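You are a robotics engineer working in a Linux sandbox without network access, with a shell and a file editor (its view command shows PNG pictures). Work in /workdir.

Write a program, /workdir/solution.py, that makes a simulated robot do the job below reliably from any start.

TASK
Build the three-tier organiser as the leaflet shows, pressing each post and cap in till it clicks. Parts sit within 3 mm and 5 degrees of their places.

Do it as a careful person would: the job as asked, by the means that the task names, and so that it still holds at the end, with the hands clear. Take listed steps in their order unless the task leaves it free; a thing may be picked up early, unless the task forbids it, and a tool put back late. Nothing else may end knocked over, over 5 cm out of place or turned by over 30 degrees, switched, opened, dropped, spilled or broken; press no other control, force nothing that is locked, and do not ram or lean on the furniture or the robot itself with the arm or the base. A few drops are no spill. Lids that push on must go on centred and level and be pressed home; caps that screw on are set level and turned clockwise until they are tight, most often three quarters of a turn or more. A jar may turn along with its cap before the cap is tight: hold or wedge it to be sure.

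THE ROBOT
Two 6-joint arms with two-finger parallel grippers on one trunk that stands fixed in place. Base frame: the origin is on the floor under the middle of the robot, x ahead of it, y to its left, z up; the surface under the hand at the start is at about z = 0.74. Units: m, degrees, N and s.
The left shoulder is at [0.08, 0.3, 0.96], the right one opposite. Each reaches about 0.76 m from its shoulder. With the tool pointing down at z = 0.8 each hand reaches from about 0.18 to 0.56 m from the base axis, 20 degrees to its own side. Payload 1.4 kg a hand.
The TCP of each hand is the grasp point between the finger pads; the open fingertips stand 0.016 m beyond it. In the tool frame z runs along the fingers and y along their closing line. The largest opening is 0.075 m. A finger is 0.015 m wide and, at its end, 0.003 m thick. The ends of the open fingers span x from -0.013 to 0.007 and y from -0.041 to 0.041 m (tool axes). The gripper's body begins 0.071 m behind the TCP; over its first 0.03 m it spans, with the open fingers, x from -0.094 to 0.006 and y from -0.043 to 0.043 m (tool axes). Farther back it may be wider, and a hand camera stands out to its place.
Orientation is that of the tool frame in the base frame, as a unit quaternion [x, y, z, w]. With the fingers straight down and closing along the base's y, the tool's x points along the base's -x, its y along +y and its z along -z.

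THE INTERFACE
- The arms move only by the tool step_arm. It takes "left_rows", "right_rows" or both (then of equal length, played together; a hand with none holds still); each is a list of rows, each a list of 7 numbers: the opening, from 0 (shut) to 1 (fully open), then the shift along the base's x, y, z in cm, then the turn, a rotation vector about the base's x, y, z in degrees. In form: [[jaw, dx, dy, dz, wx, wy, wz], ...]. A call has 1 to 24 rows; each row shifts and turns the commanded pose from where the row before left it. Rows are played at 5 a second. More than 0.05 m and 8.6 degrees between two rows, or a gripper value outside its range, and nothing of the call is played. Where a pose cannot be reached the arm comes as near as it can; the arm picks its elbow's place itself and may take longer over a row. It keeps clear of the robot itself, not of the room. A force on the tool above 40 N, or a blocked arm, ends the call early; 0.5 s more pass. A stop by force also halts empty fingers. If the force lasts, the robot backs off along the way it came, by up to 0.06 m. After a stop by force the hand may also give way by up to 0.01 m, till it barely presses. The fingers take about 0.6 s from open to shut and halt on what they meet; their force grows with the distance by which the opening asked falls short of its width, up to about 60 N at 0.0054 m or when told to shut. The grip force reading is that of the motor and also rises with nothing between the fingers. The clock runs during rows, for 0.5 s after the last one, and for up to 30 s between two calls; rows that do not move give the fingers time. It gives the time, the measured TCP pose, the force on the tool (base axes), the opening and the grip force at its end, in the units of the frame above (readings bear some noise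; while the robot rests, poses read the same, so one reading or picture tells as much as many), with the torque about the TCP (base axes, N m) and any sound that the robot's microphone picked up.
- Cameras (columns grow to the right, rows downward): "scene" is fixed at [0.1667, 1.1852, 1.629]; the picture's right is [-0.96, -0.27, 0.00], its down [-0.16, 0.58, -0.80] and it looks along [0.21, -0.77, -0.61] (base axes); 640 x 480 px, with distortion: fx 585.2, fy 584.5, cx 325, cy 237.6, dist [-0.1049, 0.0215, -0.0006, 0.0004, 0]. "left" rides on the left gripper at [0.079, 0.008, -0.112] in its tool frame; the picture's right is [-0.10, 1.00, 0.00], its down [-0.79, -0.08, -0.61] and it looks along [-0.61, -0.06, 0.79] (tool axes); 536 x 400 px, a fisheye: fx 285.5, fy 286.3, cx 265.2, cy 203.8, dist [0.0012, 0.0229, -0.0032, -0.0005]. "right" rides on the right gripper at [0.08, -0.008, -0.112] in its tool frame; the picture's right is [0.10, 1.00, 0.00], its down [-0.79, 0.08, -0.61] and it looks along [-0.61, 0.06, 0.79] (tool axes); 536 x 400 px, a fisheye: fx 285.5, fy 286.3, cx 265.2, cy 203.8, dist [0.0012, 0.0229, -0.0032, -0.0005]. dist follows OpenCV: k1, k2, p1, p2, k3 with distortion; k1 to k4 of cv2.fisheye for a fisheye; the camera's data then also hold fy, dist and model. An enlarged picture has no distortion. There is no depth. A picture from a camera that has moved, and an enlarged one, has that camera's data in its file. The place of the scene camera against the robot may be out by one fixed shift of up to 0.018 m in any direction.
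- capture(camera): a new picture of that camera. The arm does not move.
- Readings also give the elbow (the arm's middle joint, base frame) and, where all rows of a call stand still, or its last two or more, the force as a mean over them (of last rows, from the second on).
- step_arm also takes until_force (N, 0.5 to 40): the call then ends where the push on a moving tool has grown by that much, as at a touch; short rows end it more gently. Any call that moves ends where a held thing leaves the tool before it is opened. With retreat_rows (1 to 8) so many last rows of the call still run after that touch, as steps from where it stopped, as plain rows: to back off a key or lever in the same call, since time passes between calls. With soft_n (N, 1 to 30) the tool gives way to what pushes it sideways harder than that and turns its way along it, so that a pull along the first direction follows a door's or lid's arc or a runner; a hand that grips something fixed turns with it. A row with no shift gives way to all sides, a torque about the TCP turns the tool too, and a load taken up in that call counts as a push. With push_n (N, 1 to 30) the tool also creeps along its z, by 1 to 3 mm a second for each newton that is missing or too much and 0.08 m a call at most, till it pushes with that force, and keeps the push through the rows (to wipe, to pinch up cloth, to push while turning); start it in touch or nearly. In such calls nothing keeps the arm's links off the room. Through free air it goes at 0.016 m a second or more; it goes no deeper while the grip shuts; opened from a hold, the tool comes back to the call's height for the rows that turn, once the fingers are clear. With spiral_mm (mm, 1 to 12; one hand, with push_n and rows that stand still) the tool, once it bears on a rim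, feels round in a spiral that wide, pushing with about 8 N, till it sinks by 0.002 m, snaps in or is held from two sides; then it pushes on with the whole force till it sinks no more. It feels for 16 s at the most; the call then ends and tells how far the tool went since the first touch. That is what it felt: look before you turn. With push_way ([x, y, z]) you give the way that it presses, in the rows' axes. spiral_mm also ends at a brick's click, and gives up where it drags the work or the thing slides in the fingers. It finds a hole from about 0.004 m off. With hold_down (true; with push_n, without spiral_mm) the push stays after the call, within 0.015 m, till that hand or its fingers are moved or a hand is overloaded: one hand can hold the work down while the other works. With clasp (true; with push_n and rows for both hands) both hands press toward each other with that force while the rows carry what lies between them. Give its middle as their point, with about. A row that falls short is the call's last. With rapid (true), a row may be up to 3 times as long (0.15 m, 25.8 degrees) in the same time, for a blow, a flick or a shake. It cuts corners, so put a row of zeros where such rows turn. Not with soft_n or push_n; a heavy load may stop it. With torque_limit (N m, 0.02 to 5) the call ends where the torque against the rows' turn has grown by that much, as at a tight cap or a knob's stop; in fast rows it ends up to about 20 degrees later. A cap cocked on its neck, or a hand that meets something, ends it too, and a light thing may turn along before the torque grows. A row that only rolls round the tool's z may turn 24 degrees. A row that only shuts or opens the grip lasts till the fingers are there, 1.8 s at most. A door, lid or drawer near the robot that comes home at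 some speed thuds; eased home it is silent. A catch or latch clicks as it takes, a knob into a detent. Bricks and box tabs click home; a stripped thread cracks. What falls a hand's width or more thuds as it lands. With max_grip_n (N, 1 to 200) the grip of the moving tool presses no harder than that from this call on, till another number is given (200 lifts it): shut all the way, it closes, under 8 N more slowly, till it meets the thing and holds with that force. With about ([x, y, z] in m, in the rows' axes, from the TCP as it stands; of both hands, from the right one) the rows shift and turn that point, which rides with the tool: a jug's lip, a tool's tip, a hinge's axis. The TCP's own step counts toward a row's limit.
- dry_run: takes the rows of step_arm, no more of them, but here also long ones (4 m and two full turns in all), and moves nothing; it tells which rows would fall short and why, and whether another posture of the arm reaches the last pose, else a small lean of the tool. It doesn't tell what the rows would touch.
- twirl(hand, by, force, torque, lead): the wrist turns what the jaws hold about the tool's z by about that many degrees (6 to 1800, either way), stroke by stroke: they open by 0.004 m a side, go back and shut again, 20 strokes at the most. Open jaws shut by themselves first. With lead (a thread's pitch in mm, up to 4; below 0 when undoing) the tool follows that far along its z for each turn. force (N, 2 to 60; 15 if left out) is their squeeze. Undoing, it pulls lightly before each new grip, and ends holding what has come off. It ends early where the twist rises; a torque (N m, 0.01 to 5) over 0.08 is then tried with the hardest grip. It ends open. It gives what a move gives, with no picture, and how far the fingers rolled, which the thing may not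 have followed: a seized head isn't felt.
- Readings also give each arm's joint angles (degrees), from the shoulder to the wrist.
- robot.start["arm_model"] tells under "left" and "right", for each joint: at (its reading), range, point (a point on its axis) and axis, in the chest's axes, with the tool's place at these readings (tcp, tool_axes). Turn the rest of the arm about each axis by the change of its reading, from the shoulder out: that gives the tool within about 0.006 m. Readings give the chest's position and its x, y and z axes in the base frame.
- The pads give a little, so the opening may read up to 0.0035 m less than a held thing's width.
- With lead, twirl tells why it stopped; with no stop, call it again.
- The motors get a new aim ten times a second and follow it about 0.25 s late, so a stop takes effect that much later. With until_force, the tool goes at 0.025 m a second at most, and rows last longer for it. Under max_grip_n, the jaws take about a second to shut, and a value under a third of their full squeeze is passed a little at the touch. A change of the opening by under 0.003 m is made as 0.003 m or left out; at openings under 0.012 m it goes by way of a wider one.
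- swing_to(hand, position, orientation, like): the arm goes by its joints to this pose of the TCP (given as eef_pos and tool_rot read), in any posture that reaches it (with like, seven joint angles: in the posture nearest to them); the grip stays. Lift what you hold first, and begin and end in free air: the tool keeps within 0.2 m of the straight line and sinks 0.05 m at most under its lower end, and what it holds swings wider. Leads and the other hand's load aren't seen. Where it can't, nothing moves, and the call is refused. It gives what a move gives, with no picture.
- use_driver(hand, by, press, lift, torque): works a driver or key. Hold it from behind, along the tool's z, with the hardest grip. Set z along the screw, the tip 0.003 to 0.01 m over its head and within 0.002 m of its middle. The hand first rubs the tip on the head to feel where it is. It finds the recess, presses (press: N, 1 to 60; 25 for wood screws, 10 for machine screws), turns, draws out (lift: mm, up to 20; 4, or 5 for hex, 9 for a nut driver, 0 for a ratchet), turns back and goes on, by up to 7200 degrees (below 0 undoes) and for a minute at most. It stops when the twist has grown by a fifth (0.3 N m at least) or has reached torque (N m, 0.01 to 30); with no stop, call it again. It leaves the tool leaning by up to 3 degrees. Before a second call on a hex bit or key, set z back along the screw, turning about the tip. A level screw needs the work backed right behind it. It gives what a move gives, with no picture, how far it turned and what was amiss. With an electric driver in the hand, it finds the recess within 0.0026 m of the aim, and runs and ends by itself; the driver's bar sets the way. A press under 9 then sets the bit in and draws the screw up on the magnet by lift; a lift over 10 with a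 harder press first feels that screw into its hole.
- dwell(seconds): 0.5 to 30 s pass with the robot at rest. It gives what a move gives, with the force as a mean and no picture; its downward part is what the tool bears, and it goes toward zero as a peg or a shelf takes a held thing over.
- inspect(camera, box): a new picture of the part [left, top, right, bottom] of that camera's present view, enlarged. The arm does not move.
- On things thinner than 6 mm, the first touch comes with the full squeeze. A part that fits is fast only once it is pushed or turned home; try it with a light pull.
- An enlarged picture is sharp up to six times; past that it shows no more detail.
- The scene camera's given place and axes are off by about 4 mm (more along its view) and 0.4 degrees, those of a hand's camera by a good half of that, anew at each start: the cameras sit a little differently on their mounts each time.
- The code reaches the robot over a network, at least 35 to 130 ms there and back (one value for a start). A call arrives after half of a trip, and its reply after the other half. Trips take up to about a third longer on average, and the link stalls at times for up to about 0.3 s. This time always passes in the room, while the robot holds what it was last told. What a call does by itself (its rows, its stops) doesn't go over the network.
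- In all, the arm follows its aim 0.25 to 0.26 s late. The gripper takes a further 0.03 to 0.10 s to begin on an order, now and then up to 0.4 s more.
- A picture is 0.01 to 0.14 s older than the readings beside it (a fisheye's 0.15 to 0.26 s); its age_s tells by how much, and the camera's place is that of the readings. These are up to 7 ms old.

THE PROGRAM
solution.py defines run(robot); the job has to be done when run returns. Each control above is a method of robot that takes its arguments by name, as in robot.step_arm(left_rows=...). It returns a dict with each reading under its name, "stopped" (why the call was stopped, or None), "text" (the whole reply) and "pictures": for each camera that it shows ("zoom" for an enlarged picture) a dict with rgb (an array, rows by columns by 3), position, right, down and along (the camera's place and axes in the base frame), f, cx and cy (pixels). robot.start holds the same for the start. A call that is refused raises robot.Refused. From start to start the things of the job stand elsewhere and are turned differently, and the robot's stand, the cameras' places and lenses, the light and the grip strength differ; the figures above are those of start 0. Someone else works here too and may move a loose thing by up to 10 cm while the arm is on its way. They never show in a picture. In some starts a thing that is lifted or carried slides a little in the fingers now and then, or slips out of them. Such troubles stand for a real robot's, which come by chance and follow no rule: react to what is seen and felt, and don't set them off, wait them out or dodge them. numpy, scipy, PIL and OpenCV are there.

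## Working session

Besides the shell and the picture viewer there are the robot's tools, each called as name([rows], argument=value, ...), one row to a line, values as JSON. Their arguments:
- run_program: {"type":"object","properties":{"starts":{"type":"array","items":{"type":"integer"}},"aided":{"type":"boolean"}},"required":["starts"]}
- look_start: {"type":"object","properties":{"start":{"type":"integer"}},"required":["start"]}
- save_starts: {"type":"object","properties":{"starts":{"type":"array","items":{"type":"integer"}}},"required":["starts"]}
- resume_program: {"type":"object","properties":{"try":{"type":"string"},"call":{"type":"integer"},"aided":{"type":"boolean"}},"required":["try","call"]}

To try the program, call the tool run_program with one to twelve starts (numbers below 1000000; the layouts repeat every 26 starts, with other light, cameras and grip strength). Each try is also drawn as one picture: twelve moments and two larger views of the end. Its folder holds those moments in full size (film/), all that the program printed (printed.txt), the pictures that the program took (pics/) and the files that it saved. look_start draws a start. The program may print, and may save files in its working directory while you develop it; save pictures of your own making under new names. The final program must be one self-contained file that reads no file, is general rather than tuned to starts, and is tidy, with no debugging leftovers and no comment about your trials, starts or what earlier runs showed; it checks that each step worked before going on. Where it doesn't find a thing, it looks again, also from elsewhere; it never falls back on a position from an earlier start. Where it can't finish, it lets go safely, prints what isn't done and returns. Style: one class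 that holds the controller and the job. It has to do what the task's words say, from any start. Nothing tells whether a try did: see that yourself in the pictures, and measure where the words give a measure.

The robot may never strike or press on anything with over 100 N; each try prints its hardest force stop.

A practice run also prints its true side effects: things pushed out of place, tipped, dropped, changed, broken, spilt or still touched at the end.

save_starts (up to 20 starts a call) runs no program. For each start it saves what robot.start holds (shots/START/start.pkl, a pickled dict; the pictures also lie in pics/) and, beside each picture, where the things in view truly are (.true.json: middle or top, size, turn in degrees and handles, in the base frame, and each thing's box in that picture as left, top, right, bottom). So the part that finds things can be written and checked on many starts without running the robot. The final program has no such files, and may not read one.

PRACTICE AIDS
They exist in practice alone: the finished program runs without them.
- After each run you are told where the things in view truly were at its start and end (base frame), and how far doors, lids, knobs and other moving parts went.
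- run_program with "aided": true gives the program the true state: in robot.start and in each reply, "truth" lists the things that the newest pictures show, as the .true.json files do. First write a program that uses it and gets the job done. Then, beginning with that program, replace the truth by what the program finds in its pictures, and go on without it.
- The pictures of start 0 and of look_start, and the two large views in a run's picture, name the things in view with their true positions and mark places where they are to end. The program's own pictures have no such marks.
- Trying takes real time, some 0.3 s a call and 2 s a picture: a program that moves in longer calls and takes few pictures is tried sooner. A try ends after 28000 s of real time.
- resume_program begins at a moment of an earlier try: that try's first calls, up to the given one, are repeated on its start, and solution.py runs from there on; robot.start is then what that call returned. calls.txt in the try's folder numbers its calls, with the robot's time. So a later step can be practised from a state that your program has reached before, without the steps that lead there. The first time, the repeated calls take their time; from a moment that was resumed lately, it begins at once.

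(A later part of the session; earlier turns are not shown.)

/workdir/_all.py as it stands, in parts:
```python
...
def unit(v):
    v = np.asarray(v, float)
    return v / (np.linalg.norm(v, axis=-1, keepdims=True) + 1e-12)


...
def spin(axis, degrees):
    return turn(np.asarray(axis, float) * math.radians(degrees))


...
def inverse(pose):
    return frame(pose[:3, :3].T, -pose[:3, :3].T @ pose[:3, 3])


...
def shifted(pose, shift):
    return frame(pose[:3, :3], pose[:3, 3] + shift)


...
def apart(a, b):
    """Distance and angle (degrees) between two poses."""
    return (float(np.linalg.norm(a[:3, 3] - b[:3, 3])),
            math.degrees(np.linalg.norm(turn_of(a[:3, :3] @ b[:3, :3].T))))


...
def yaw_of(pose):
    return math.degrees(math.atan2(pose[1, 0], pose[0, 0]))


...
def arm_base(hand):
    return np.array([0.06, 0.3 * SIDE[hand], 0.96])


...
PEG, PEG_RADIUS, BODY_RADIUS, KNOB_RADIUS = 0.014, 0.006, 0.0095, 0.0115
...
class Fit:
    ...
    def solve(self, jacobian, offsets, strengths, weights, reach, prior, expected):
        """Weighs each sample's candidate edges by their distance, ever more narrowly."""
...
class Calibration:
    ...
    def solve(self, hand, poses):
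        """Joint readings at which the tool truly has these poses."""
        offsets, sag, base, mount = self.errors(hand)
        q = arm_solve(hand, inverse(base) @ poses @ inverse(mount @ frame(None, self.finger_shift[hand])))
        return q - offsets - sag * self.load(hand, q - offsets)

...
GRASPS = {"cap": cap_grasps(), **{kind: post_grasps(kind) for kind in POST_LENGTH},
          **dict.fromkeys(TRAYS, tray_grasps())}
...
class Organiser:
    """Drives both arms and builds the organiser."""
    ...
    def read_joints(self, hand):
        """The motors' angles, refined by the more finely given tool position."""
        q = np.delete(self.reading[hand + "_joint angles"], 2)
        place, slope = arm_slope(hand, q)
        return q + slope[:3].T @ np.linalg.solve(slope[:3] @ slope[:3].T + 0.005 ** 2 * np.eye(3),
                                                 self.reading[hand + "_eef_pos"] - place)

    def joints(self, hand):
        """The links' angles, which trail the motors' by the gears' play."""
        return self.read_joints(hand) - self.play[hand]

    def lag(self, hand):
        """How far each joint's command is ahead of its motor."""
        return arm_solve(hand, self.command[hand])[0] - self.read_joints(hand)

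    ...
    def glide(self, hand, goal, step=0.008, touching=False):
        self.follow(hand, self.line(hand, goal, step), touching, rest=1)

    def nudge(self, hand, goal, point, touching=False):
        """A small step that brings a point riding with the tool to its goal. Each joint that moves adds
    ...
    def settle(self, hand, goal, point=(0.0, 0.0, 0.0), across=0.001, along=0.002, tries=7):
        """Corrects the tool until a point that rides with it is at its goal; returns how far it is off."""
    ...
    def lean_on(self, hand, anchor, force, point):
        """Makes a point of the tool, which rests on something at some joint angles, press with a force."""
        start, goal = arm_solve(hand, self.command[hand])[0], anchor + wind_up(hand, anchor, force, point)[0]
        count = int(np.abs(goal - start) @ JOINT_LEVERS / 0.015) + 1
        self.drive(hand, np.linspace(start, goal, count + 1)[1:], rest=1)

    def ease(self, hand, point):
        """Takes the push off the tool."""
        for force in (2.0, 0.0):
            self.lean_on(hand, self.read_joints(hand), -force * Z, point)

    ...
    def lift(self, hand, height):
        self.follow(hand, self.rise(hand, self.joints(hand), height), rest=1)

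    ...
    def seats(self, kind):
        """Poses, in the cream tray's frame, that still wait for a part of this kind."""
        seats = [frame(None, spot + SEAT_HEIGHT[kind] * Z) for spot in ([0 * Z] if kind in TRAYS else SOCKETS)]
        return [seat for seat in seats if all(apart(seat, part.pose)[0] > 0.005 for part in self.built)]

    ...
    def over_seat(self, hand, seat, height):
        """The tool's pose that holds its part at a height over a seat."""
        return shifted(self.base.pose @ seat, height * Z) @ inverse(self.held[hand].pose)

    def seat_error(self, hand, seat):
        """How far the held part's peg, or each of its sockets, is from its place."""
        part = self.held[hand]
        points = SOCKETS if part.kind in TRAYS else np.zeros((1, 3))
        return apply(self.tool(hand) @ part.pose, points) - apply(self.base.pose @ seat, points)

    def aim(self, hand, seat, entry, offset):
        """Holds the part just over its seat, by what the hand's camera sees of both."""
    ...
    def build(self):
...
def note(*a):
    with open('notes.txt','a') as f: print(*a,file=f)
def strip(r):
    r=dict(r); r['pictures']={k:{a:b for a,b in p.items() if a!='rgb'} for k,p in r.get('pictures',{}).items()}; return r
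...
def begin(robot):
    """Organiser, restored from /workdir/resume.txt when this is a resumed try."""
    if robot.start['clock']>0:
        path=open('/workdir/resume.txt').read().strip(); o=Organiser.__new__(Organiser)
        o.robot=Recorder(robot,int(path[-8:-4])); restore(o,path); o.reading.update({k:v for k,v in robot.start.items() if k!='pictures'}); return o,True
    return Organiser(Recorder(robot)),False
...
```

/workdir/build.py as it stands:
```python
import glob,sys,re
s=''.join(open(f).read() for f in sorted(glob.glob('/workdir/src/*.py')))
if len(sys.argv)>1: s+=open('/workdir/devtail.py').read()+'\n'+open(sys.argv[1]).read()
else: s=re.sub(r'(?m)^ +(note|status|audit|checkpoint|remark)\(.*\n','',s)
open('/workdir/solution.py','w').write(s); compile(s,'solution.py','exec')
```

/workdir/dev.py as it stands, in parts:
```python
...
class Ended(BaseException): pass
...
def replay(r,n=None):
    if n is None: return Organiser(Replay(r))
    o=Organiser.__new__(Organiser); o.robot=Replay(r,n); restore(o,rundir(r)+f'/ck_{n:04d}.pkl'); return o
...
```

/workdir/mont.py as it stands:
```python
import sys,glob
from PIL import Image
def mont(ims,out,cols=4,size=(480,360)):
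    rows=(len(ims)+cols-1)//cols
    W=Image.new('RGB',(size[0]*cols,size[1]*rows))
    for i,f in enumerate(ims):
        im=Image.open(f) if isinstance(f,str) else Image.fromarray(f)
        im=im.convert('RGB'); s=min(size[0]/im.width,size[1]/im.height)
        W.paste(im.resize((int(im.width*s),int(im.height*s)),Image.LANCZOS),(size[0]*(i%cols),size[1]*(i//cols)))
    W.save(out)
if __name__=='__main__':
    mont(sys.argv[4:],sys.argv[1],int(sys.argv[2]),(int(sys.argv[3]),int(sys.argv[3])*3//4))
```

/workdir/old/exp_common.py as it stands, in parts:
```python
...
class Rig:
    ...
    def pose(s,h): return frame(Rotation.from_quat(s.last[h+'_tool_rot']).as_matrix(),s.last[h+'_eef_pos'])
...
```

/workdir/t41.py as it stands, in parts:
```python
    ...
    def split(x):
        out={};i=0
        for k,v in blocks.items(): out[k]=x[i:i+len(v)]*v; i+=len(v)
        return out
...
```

View /workdir/pics/a.png

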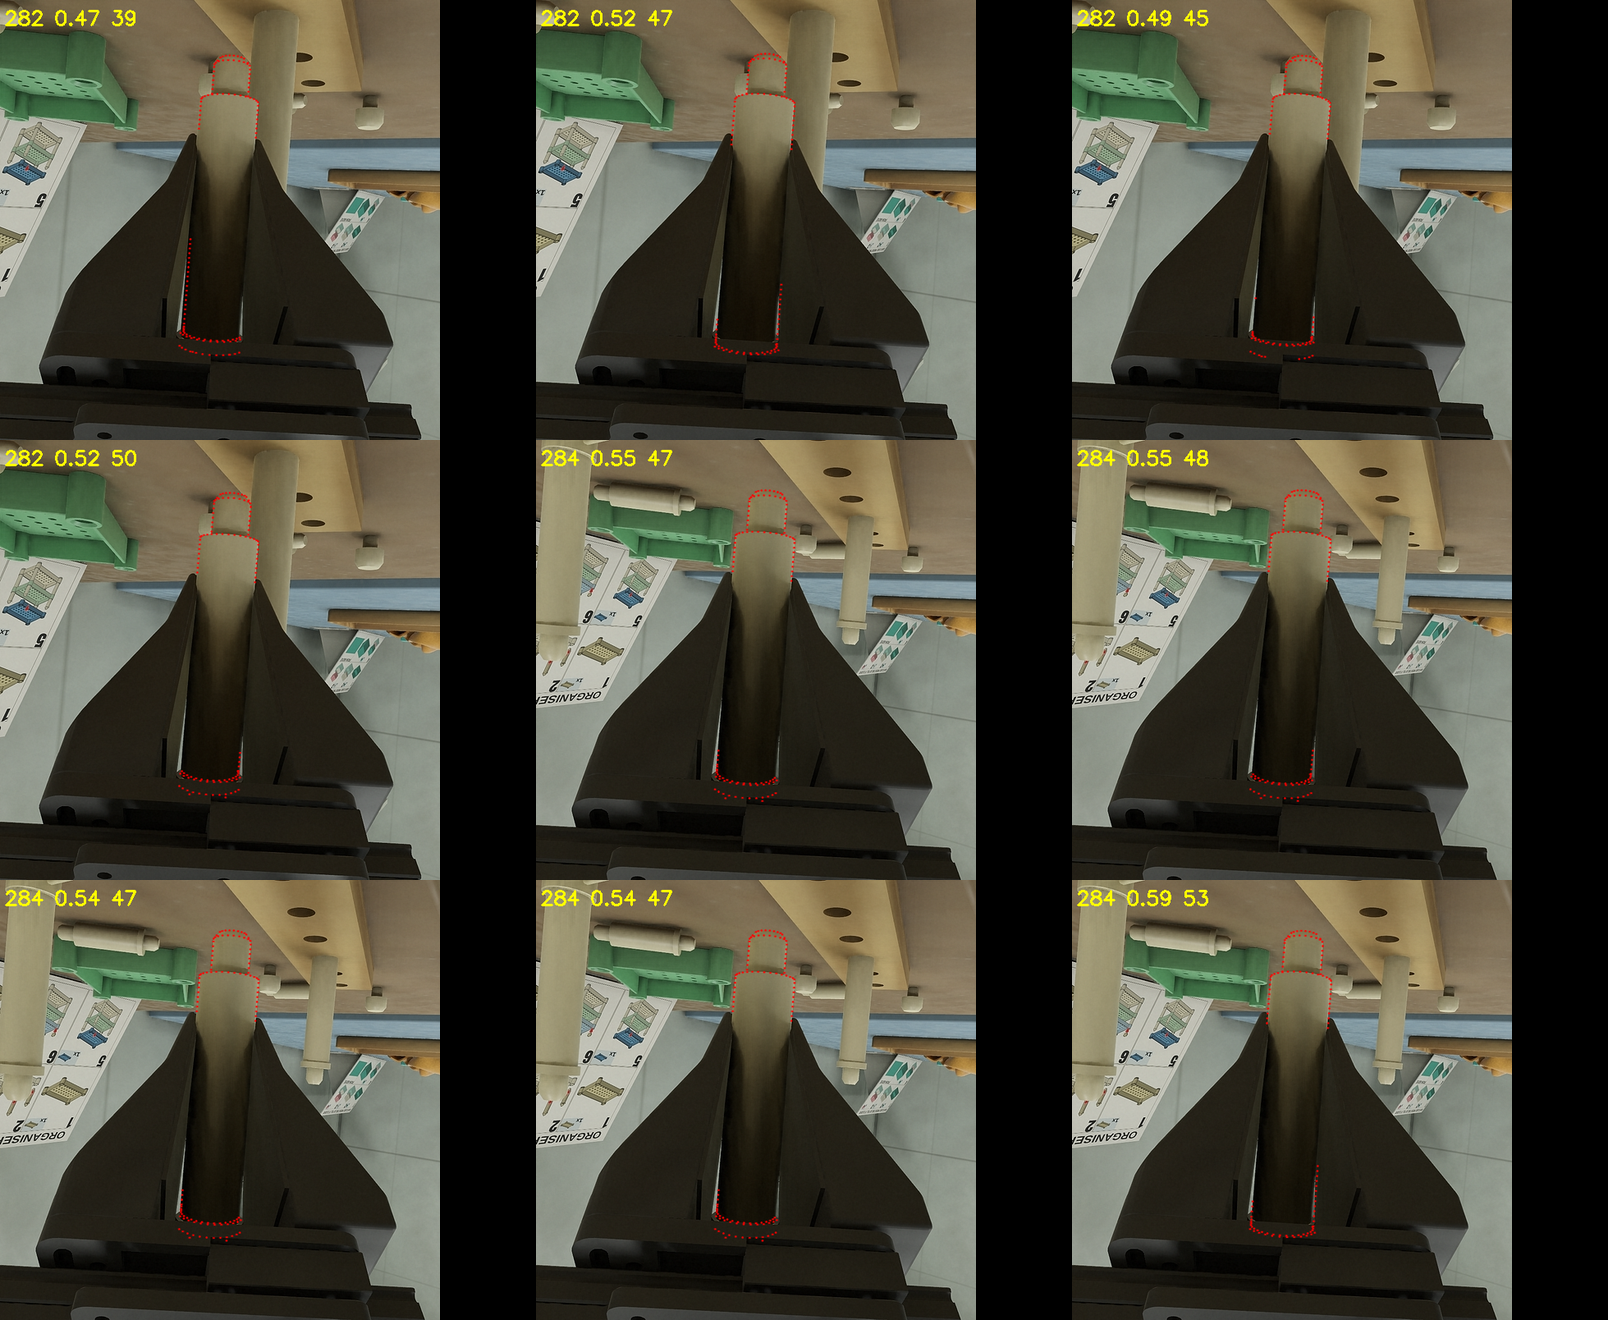

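```bash
cd /workdir && cat > t55.py <<'E'
# trace the held part's seat error call by call during lower_in: t55.py RUN:START CK [last call]
from dev import *
import dev
r,n=sys.argv[1],int(sys.argv[2]); last=int(sys.argv[3]) if len(sys.argv)>3 else 10**9
o=replay(r,n); dev.note=lambda *a: print('   ',*a) if a[0] in('MISSED','move','load','TROUBLE') else None
state={}
li=Organiser.lower_in
def lower_in(self,hand,seat,entry,offset):
    state['s']=(hand,seat); print('-- offset',offset*1000)
    try: return li(self,hand,seat,entry,offset)
    finally: state.clear()
Organiser.lower_in=lower_in
mv=Organiser.move
def move(self,hand,control,/,**kw):
    mv(self,hand,control,**kw)
    if self.robot.n>last: raise Ended()
    if state: print(self.robot.n,(self.seat_error(*state['s']).mean(0)*1000).round(1),'q',self.read_joints(hand).round(2),'lag',self.lag(hand).round(2),'F',self.reading[hand+'_force'])
Organiser.move=move
ck=dev.checkpoint; seen=[]
def checkpoint(o,l):
    seen.append(1)
    if len(seen)>1: raise Ended()
dev.checkpoint=checkpoint
try: o.build()
except Ended as e: pass
E
python3 t55.py 30:73 189; python3 t55.py 30:73 269 330
```

```text
    move BUILD long right cost 1.0 beta -52 pick [ 48.  42. 108. -24.  89.   6.] place [ 20.  31. 125. -31.  90.   5.]
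    load long 0.59 62 [ 0.03 -0.    0.64] [-0.16  0.02  0.2 ]
    load long 0.64 60 [-0.01  0.08  0.14] [ 0.04 -0.6  -0.08]
    load long 0.63 60 [-0.04  0.02  0.07] [ 0.    0.11 -0.01]
-- offset [0. 0. 0.]
209 [-2.  -0.9 13.6] q [ 19.99  28.28 123.78 -25.41  90.1    5.5 ] lag [-0.13  0.76 -0.3  -0.99 -0.05  0.2 ] F [-1.0, 0.7, 0.8]
210 [-1.1 -0.6 14.4] q [ 20.    28.21 123.73 -25.58  90.1    5.5 ] lag [-0.09 -0.   -0.19 -1.15  0.07  0.19] F [-1.4, 0.6, -0.5]
211 [-1.1 -0.6 14.4] q [ 20.01  28.2  123.73 -25.59  90.1    5.5 ] lag [-0.08 -0.08 -0.23 -1.2   0.07  0.19] F [-0.4, -1.4, 0.4]
212 [ 3.5  0.9 12.6] q [ 20.12  29.22 123.72 -27.59  90.19   5.5 ] lag [-0.19  1.12 -0.22 -0.34 -0.03  0.19] F [-5.2, -1.9, 2.7]
213 [11.4  3.7 13.1] q [ 19.91  30.29 124.01 -31.2   90.     5.3 ] lag [-0.26  1.49  0.79  0.51 -0.65 -0.05] F [-0.3, -0.5, 4.0]
214 [10.7  3.8 12.4] q [ 20.01  30.31 124.05 -31.08  89.9    5.3 ] lag [ 0.04  2.08  1.51  4.82 -0.05 -0.31] F [0.3, 0.2, 7.1]
    MISSED
    load long 0.63 60 [-0.01 -0.01 -0.  ] [0.   0.07 0.  ]
    load long 0.62 64 [-0.03 -0.02  0.06] [-0.04 -0.04  0.05]
-- offset [0. 0. 0.]
224 [-0.7  1.  13.9] q [ 19.8   28.7  123.19 -25.51  89.     4.9 ] lag [-0.13  0.58  0.   -0.87 -0.33 -0.34] F [-1.0, 0.5, 1.4]
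225 [-0.3 -0.2 14.7] q [ 19.76  28.5  123.17 -25.31  89.42   4.8 ] lag [-0.06 -1.02 -0.01 -0.55  0.43 -0.36] F [0.4, -0.3, -1.5]
226 [ 2.   0.6 10.9] q [ 19.79  29.53 123.25 -26.88  89.4    4.8 ] lag [-0.14  0.96 -0.1  -0.64 -0.02 -0.05] F [-2.8, -0.8, 2.4]
227 [2.1 0.6 2.1] q [ 19.99  31.1  124.02 -29.69  89.4    4.8 ] lag [ 0.21  0.8   0.62 -1.   -0.03 -0.05] F [-0.2, -0.6, -0.1]
228 [1.  0.1 0.2] q [ 19.87  31.28 124.08 -29.61  89.41   4.7 ] lag [ 0.09  1.33  1.17  3.42  0.07 -0.08] F [0.8, 0.4, 3.3]
    move BUILD long right cost 1.0 beta -52 pick [ 51.  56.  80. -10.  85.   2.] place [ 41.  32. 124. -30.  77.  -4.]
    load long 0.53 46 [-1.87  0.23  1.57] [-0.12  1.54  0.1 ]
    load long 0.59 53 [ 2.6  -0.26 -4.99] [ 0.1  -3.72 -0.1 ]
    load long 0.58 52 [-0.03 -0.    0.1 ] [-0.   -0.13  0.  ]
-- offset [0. 0. 0.]
289 [ 0.7  0.3 15.2] q [ 41.71  29.68 119.99 -21.9   77.4   -4.5 ] lag [-0.03  0.73 -0.02 -0.92 -0.29 -0.1 ] F [-0.9, -0.9, 1.5]
290 [ 1.9  1.6 14. ] q [ 41.69  30.1  120.   -22.7   77.3   -4.3 ] lag [-0.08  1.54 -0.12 -0.93 -0.21  0.2 ] F [-3.4, -3.4, 4.9]
291 [ 7.4  7.5 13.6] q [ 41.82  31.09 120.61 -26.7   77.29  -4.1 ] lag [ 0.12  1.86  0.53  0.94 -0.3  -0.3 ] F [-0.3, -0.6, 5.8]
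292 [ 7.1  7.1 13. ] q [ 41.68  31.12 120.63 -26.58  77.31  -4.2 ] lag [-0.    2.45  0.92  5.    0.63 -0.42] F [-1.3, -0.1, 6.8]
    MISSED
    load long 0.64 53 [ 0.03 -0.01 -0.07] [-0.04  0.02  0.05]
    load long 0.59 52 [-0.11  0.03  0.21] [ 0.04  0.22 -0.05]
-- offset [0. 0. 0.]
302 [-0.5  0.  15.6] q [ 41.9   29.79 119.71 -21.5   77.7   -4.3 ] lag [ 0.06  0.86 -0.15 -0.88  0.05 -0.01] F [-1.2, -0.5, 0.9]
303 [ 1.1  1.7 13.7] q [ 41.88  30.39 119.79 -22.71  77.6   -4.3 ] lag [-0.04  1.56 -0.22 -0.76  0.05 -0.01] F [-2.2, -2.5, 4.1]
304 [ 4.7  5.7 13.7] q [ 41.98  30.96 120.39 -25.7   77.7   -3.9 ] lag [ 0.23  2.27  0.53 -0.26  0.8   0.1 ] F [-1.0, -2.5, 6.2]
305 [ 4.4  5.4 13.1] q [ 41.97  31.02 120.43 -25.68  77.71  -3.9 ] lag [-0.06  2.82  1.03  3.73  0.91 -0.2 ] F [-1.5, -2.2, 8.1]
    MISSED
    load long 0.63 57 [ 0.06  0.01 -0.11] [-0.    0.05  0.  ]
    load long 0.62 55 [-0.09 -0.02  0.17] [-0.    0.06  0.  ]
-- offset [2. 0. 0.]
315 [ 2.8  0.9 15.7] q [ 42.53  30.96 117.78 -21.31  80.19  -2.4 ] lag [-0.05  0.83 -0.12 -0.6   0.5   0.06] F [-0.8, 0.2, 2.2]
316 [ 2.5  0.6 15.4] q [ 42.52  30.9  117.73 -21.08  80.09  -2.4 ] lag [-0.02  0.12 -0.02  0.37  0.21  0.06] F [-0.1, 0.6, -0.4]
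317 [ 4.4  2.5 14.5] q [ 42.47  31.42 117.77 -22.22  80.01  -2.4 ] lag [ 0.01  1.57 -0.11 -0.5   0.19  0.06] F [-1.7, -1.8, 2.2]
318 [ 7.9  7.2 13.8] q [ 42.61  32.11 118.81 -26.19  80.2   -2.  ] lag [0.27 1.91 0.93 0.25 0.55 0.15] F [-1.5, -1.5, 4.5]
319 [ 7.5  6.3 13.1] q [ 42.59  32.11 118.99 -26.31  80.3   -2.1 ] lag [-0.07  2.46  1.25  4.47  0.36 -0.2 ] F [-0.6, -1.2, 5.2]
    MISSED
    load long 0.63 56 [ 0.11  0.01 -0.19] [ 0.01 -0.15 -0.01]
    load long 0.61 55 [-0.05 -0.02  0.05] [-0.02 -0.06  0.03]
-- offset [-2. -0. -0.]
329 [-3.1 -2.1 14.3] q [ 42.89  30.32 119.11 -21.6   80.5   -2.1 ] lag [ 0.27  1.09  0.19 -1.01  0.53 -0.3 ] F [-1.5, -1.6, 0.9]
330 [-1.6 -0.1 16.3] q [ 42.81  30.22 119.09 -22.2   80.4   -1.7 ] lag [ 0.09  0.25 -0.18 -0.92  0.24  0.35] F [0.0, -0.4, 0.1]
```

```bash
cd /workdir && cat > t56.py <<'E'
import glob,re,sys,collections,numpy as np
rows=[]
for r in sys.argv[1:]:
  for d in sorted(glob.glob(f'runs/{int(r):03d}_start*')):
    cur=None
    for l in open(d+'/notes.txt'):
        if l.startswith('move'):
            m=re.match(r'move BUILD (\w+) (\w+) cost ([\d.]+) beta (-?\d+) pick \[(.*?)\] place \[(.*?)\]',l)
            cur=m and dict(d=d[5:],kind=m[1],hand=m[2],beta=int(m[4]),q=np.array(m[6].split(),float),miss=0,h=[],e=[])
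            if cur: rows.append(cur)
        elif cur and l.startswith('MISSED'): cur['miss']+=1
        elif cur and l.startswith('height'): cur['h'].append(l.strip())
        elif cur and l.startswith('entry'): cur['e'].append(l.strip())
st=collections.defaultdict(lambda:[0,0,0])
for x in rows:
    if not x['h']: continue
    lean=180-x['q'][1]-x['q'][2]-x['q'][3]
    key=(x['kind'] if x['kind'] in('long','short','cap') else 'tray', 'out' if lean>30 else 'in' if lean<-30 else 'side' if abs(x['q'][4]-90)>25 else 'down')
    st[key][0]+=1; st[key][1]+=x['miss']>0; st[key][2]+=x['miss']
    if x['miss']: print(x['d'],x['kind'],x['hand'],x['beta'],x['q'],'lean',lean,'miss',x['miss'],x['e'][0],x['h'][0],'|',x['h'][-1])
for k in sorted(st): print(k,st[k])
E
python3 t56.py 28 29 30 | cut -c1-230
```

```text
028_start34 long left 48 [41. 61. 63. 48. 41. 97.] lean 8.0 miss 6 entry [-0.71  0.15 17.2 ] height [11.23] [ 0.53 -4.92] | height [9.89] [-1.8  -3.64]
028_start34 long left 48 [ 42.  58.  67.  40.  41. 107.] lean 15.0 miss 6 entry [ 0.7   0.58 14.07] height [9.35] [ 0.68 -5.33] | height [10.61] [ 2.69 -5.23]
028_start36 long right -52 [ 23.  21. 141. -31.  66. -23.] lean 49.0 miss 2 entry [ 0.33  0.2  15.  ] height [12.18] [13.24  2.56] | height [1.46] [-0.71 -0.55]
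029_start54 long right -52 [ 46.  43. 101. -16.  88.   0.] lean 52.0 miss 1 entry [ 0.42  0.49 17.19] height [9.79] [2.88 2.65] | height [-0.28] [0.55 0.33]
029_start66 blue right -24 [ 39.  23.  78.  56. 105.  40.] lean 23.0 miss 1 entry [-0.18  0.08 14.32] height [ 9.2  11.31  9.92  7.82] [0.77 1.55] | height [-2.32 -2.29 -1.42 -1.45] [-2.36 -3.42]
030_start54 blue right -24 [ 35.  21.  82.  57. 101.  32.] lean 20.0 miss 1 entry [ 0.01  0.36 15.8 ] height [12.33 14.57 12.26 10.02] [3.38 0.8 ] | height [-0.72 -0.31 -0.8  -1.22] [ 0.41 -2.66]
030_start66 long left -52 [ 41.  41. 105. -20.  88.  -5.] lean 54.0 miss 1 entry [ 0.25 -0.13 15.6 ] height [11.29] [ 3.02 -2.61] | height [0.3] [-0.76 -0.02]
030_start66 short right -60 [41. 32. 95. -9. 68. -9.] lean 62.0 miss 1 entry [-0.13 -0.48 15.42] height [12.27] [4.81 5.32] | height [-0.89] [0.04 1.08]
030_start69 long right -52 [ 32.  36. 115. -25.  92.   5.] lean 54.0 miss 1 entry [ 0.5   0.29 16.26] height [11.7] [6.41 4.23] | height [1.01] [-1.12 -0.23]
030_start72 long right -52 [ 49.  36. 116. -25.  86.  -4.] lean 53.0 miss 3 entry [ 0.06 -1.   14.31] height [12.91] [5.59 7.33] | height [0.78] [-0.85 -0.3 ]
030_start72 short right -68 [ 46.  20. 124. -33.  76.  -6.] lean 69.0 miss 3 entry [ 0.5   0.99 17.85] height [12.87] [2.52 4.9 ] | height [0.73] [-1.46  1.63]
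030_start73 long right -52 [ 20.  31. 125. -31.  90.   5.] lean 55.0 miss 1 entry [-1.07 -0.58 14.44] height [12.43] [10.68  3.79] | height [0.2] [1.04 0.09]
030_start73 long right -52 [ 41.  32. 124. -30.  77.  -4.] lean 54.0 miss 6 entry [ 0.7   0.3  15.24] height [13.04] [7.08 7.07] | height [13.41] [8.06 7.36]
030_start76 long left -52 [ 43.  47.  94. -10.  93.   1.] lean 49.0 miss 1 entry [-0.67  0.15 15.09] height [12.44] [ 2.24 -2.1 ] | height [0.8] [-0.35 -0.24]
('cap', 'down') [92, 0, 0]
('cap', 'out') [31, 0, 0]
('cap', 'side') [8, 0, 0]
('long', 'in') [1, 0, 0]
('long', 'out') [50, 8, 16]
('long', 'side') [94, 2, 12]
('short', 'out') [14, 2, 4]
('short', 'side') [124, 0, 0]
('tray', 'down') [68, 2, 2]
```

```bash
cd /workdir
cat > x/entry.py <<'E'
def run(robot):
    o,_=begin(robot)
    GRASPS['long']=[g for g in GRASPS['long'] if (inverse(g.pose)[:3,2][0]<0 or not g.firm)]
    class Done(BaseException): pass
    count=[0]
    real=Organiser.insert
    def insert(self,move):
        hand,part=move.hand,move.part
        planned=inverse(self.base.pose)@move.place@inverse(move.grasp.pose)
        seat=min(self.seats(part.kind),key=lambda s:apart(s,planned)[0]); seat[:3,:3]=spin(Z,yaw_of(planned)); entry=PEG
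        trials=[(v,r) for r in (0,-1.5,1.5,-3,3,-4.5) for v in 'AB']
        for v,r in trials:
            out=unit(((self.base.pose@seat)[:3,3]-arm_base(hand))*[1,1,0]); offset=out*r/1000
            self.aim(hand,seat,entry,offset); point=part.pose[:3,3]
            self.settle(hand,shifted(self.over_seat(hand,seat,entry+0.0015),offset),point,0.001,0.0025)
            e0=self.seat_error(hand,seat)[0]*1000
            self.nudge(hand,shifted(self.over_seat(hand,seat,entry-0.006),offset),point,touching=True)
            e1=self.seat_error(hand,seat)[0]*1000
            if v=='A': self.glide(hand,self.over_seat(hand,seat,0.0),0.003,touching=True)
            self.lean_on(hand,self.calibration.solve(hand,self.over_seat(hand,seat,0.0)[None])[0],-3.0*Z,point)
            e2=self.seat_error(hand,seat)[0]*1000; side=np.cross(Z,out); q=self.joints(hand)
            note('TRIAL',v,r,'ok' if e2[2]<4.5 else 'MISS',*[np.round([e@out,e@side,e[2]],1) for e in (e0,e1,e2)],'lean',round(180-q[1]-q[2]-q[3]),'J5',round(q[4]))
            self.ease(hand,point); self.lift(hand,0.025)
        real(self,move); count[0]+=1
        if count[0]==2: raise Done()
    Organiser.insert=insert
    try: o.build()
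    except (Done,Trouble) as e: print(repr(e))
E
python3 build.py x/entry.py
```

```text
(no output)
```

run_program(starts=[73,72,69,76])

```text
start 73: the program ran to its end; ended at 1173 s after 637 calls; force stops 0; side effects: rk holder r tipped; rk holder r on the floor; rk knob3 on the floor; rk holder r was pushed out of place; picture: runs/031_start73/film.png
truly, at the start (base frame, m): small cream tray middle [0.699, 0.043, 0.759], turned 54.0 degrees; small green tray middle [0.692, 0.301, 0.755], turned -126.0 degrees; small blue tray middle [0.694, -0.294, 0.755], turned -103.0 degrees; long post middle [0.451, 0.24, 0.8], turned -101.0 degrees; long post middle [0.442, 0.193, 0.8], turned -101.0 degrees; long post middle [0.433, 0.146, 0.8], turned -101.0 degrees; long post middle [0.423, 0.099, 0.8], turned -101.0 degrees; short post middle [0.502, 0.041, 0.75], turned -8.0 degrees; short post middle [0.506, -0.119, 0.75], turned 179.0 degrees; short post middle [0.539, -0.055, 0.75], turned -125.0 degrees; short post middle [0.499, -0.523, 0.75], turned -123.0 degrees; post cap middle [0.54, 0.33, 0.753], turned -8.0 degrees; post cap middle [0.463, 0.448, 0.753], turned 0.0 degrees; post cap middle [0.414, -0.499, 0.753], turned -124.0 degrees; post cap middle [0.391, -0.443, 0.753], turned -134.0 degrees; post holder middle [0.446, 0.216, 0.75], turned -101.0 degrees
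truly, at the end (base frame, m): small cream tray middle [0.435, -0.457, 0.801], turned 170.0 degrees; small green tray middle [0.692, 0.301, 0.755], turned -126.0 degrees; small blue tray middle [0.694, -0.294, 0.755], turned -103.0 degrees; long post middle [0.451, 0.24, 0.8], turned -101.0 degrees; long post middle [0.441, 0.192, 0.8], turned -101.0 degrees; long post middle [0.432, 0.145, 0.8], turned -101.0 degrees; long post middle [0.535, -0.414, 0.752], turned -10.0 degrees; short post middle [0.608, 0.385, 0.75], turned 115.0 degrees; short post middle [0.575, -0.254, 0.75], turned 108.0 degrees; short post middle [0.572, 0.183, 0.75], turned 38.0 degrees; short post middle [0.488, -0.519, 0.75], turned 154.0 degrees; post cap middle [0.54, 0.33, 0.753], turned -8.0 degrees; post cap middle [0.463, 0.448, 0.753], turned 0.0 degrees; post cap middle [0.377, -0.539, 0.753], turned 45.0 degrees; post cap middle [-0.545, -0.704, 0.012], turned 87.0 degrees; post holder middle [0.446, 0.216, 0.75], turned -101.0 degrees
Lost('cannot find the cream tray')

start 72: the program ran to its end; ended at 2105 s after 1188 calls; force stops 0; side effects: rk short0 on the floor; rk short3 on the floor; rk holder r was pushed out of place; rk long0 is still touched; picture: runs/031_start72/film.png
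truly, at the start (base frame, m): small cream tray middle [0.654, 0.056, 0.759], turned 19.0 degrees; small green tray middle [0.631, 0.337, 0.755], turned -16.0 degrees; small blue tray middle [0.743, -0.253, 0.755], turned 2.0 degrees; long post middle [0.464, 0.281, 0.8], turned -90.0 degrees; long post middle [0.464, 0.233, 0.8], turned -90.0 degrees; long post middle [0.464, 0.185, 0.8], turned -90.0 degrees; long post middle [0.463, 0.137, 0.8], turned -90.0 degrees; short post middle [0.391, -0.248, 0.749], turned -109.0 degrees; short post middle [0.626, -0.108, 0.75], turned -65.0 degrees; short post middle [0.432, -0.325, 0.75], turned 93.0 degrees; short post middle [0.388, -0.406, 0.75], turned -135.0 degrees; post cap middle [0.484, 0.475, 0.753], turned 39.0 degrees; post cap middle [0.396, 0.283, 0.753], turned -178.0 degrees; post cap middle [0.402, -0.31, 0.753], turned 107.0 degrees; post cap middle [0.562, -0.492, 0.753], turned -57.0 degrees; post holder middle [0.48, -0.27, 0.75], turned -90.0 degrees
truly, at the end (base frame, m): small cream tray middle [0.492, -0.357, 0.771], turned -112.0 degrees; small green tray middle [0.631, 0.337, 0.755], turned -16.0 degrees; small blue tray middle [0.743, -0.253, 0.755], turned 2.0 degrees; long post middle [0.476, -0.261, 0.864], turned -41.0 degrees; long post middle [0.428, -0.084, 0.75], turned -178.0 degrees; long post middle [0.565, -0.292, 0.838], turned -96.0 degrees; long post middle [0.499, -0.455, 0.838], turned -125.0 degrees; short post middle [-0.11, -0.614, 0.01], turned 117.0 degrees; short post middle [0.626, -0.108, 0.75], turned -65.0 degrees; short post middle [0.509, 0.103, 0.75], turned 87.0 degrees; short post middle [0.324, -0.499, 0.01], turned 31.0 degrees; post cap middle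 [0.484, 0.475, 0.753], turned 39.0 degrees; post cap middle [0.396, 0.283, 0.753], turned -178.0 degrees; post cap middle [0.401, -0.358, 0.753], turned -157.0 degrees; post cap middle [0.562, -0.492, 0.753], turned -57.0 degrees; post holder middle [0.516, -0.398, 0.75], turned -114.0 degrees
Trouble('the organiser is not where it was')

start 69: the program ran to its end; ended at 1245 s after 649 calls; force stops 0; side effects: rk long3 is still touched; picture: runs/031_start69/film.png
truly, at the start (base frame, m): small cream tray middle [0.566, -0.047, 0.759], turned -164.0 degrees; small green tray middle [0.559, 0.285, 0.755], turned 157.0 degrees; small blue tray middle [0.597, -0.357, 0.755], turned -78.0 degrees; long post middle [0.38, 0.254, 0.8], turned -90.0 degrees; long post middle [0.38, 0.206, 0.8], turned -90.0 degrees; long post middle [0.38, 0.158, 0.8], turned -90.0 degrees; long post middle [0.38, 0.11, 0.8], turned -90.0 degrees; short post middle [0.374, -0.055, 0.75], turned 58.0 degrees; short post middle [0.294, -0.252, 0.75], turned 123.0 degrees; short post middle [0.313, -0.385, 0.75], turned -76.0 degrees; short post middle [0.329, -0.58, 0.75], turned -52.0 degrees; post cap middle [0.309, 0.299, 0.753], turned -164.0 degrees; post cap middle [0.515, 0.128, 0.753], turned -102.0 degrees; post cap middle [0.451, -0.224, 0.753], turned -31.0 degrees; post cap middle [0.296, -0.492, 0.753], turned -133.0 degrees; post holder middle [0.38, 0.23, 0.75], turned -90.0 degrees
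truly, at the end (base frame, m): small cream tray middle [0.501, -0.246, 0.777], turned 119.0 degrees; small green tray middle [0.559, 0.285, 0.755], turned 157.0 degrees; small blue tray middle [0.597, -0.357, 0.755], turned -78.0 degrees; long post middle [0.38, 0.253, 0.8], turned -90.0 degrees; long post middle [0.379, 0.157, 0.8], turned -90.0 degrees; long post middle [0.487, -0.346, 0.84], turned 137.0 degrees; short post middle [0.628, -0.189, 0.75], turned 46.0 degrees; short post middle [0.294, -0.252, 0.75], turned 123.0 degrees; short post middle [0.313, -0.385, 0.75], turned -76.0 degrees; short post middle [0.329, -0.58, 0.75], turned -52.0 degrees; post cap middle [0.309, 0.299, 0.753], turned -164.0 degrees; post cap middle [0.515, 0.128, 0.753], turned -102.0 degrees; post cap middle [0.447, -0.348, 0.752], turned 98.0 degrees; post cap middle [0.296, -0.492, 0.753], turned -133.0 degrees; post holder middle [0.38, -0.37, 0.75], turned -90.0 degrees; post holder middle [0.38, 0.229, 0.75], turned -90.0 degrees
Trouble('the cream tray is not where it was')

start 76: the program ran to its end; ended at 607 s after 518 calls; force stops 0; side effects: none; picture: runs/031_start76/film.png
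truly, at the start (base frame, m): small cream tray middle [0.523, -0.008, 0.759], turned -25.0 degrees; small green tray middle [0.641, 0.264, 0.755], turned 142.0 degrees; small blue tray middle [0.783, -0.251, 0.755], turned -9.0 degrees; long post middle [0.454, 0.355, 0.8], turned -94.0 degrees; long post middle [0.45, 0.307, 0.8], turned -94.0 degrees; long post middle [0.447, 0.259, 0.8], turned -94.0 degrees; long post middle [0.443, 0.211, 0.8], turned -94.0 degrees; short post middle [0.366, -0.262, 0.75], turned -101.0 degrees; short post middle [0.522, -0.216, 0.75], turned -109.0 degrees; short post middle [0.39, -0.549, 0.75], turned -105.0 degrees; short post middle [0.523, -0.504, 0.75], turned 168.0 degrees; post cap middle [0.367, 0.082, 0.753], turned -54.0 degrees; post cap middle [0.663, 0.44, 0.753], turned 147.0 degrees; post cap middle [0.387, -0.179, 0.753], turned 144.0 degrees; post cap middle [0.574, -0.302, 0.753], turned 30.0 degrees; post holder middle [0.43, -0.32, 0.75], turned -90.0 degrees
truly, at the end (base frame, m): small cream tray middle [0.432, 0.002, 0.759], turned 88.0 degrees; small green tray middle [0.641, 0.264, 0.755], turned 142.0 degrees; small blue tray middle [0.783, -0.251, 0.755], turned -9.0 degrees; long post middle [0.453, 0.354, 0.8], turned -95.0 degrees; long post middle [0.449, 0.306, 0.8], turned -95.0 degrees; long post middle [0.49, 0.088, 0.817], turned -136.0 degrees; long post middle [0.484, -0.088, 0.817], turned -109.0 degrees; short post middle [0.366, -0.262, 0.75], turned -101.0 degrees; short post middle [0.522, -0.216, 0.75], turned -109.0 degrees; short post middle [0.39, -0.549, 0.75], turned -105.0 degrees; short post middle [0.523, -0.504, 0.75], turned 168.0 degrees; post cap middle [0.545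, -0.371, 0.753], turned -118.0 degrees; post cap middle [0.663, 0.44, 0.753], turned 147.0 degrees; post cap middle [0.387, -0.179, 0.753], turned 144.0 degrees; post cap middle [0.574, -0.302, 0.753], turned 30.0 degrees; post holder middle [0.451, 0.33, 0.75], turned -95.0 degrees
Done()
```

```bash
cd /workdir && cat build.py && python3 build.py && wc -l solution.py && ls runs | tail -20
```

```text
import glob,sys,re
s=''.join(open(f).read() for f in sorted(glob.glob('/workdir/src/*.py')))
if len(sys.argv)>1: s+=open('/workdir/devtail.py').read()+'\n'+open(sys.argv[1]).read()
else: s=re.sub(r'(?m)^ +(note|status|audit|checkpoint|remark)\(.*\n','',s)
open('/workdir/solution.py','w').write(s); compile(s,'solution.py','exec')
2313 solution.py
029_start67
029_start68
029_start70
029_start71
030_start53
030_start54
030_start57
030_start63
030_start66
030_start69
030_start72
030_start73
030_start74
030_start75
030_start76
030_start77
031_start69
031_start72
031_start73
031_start76
```

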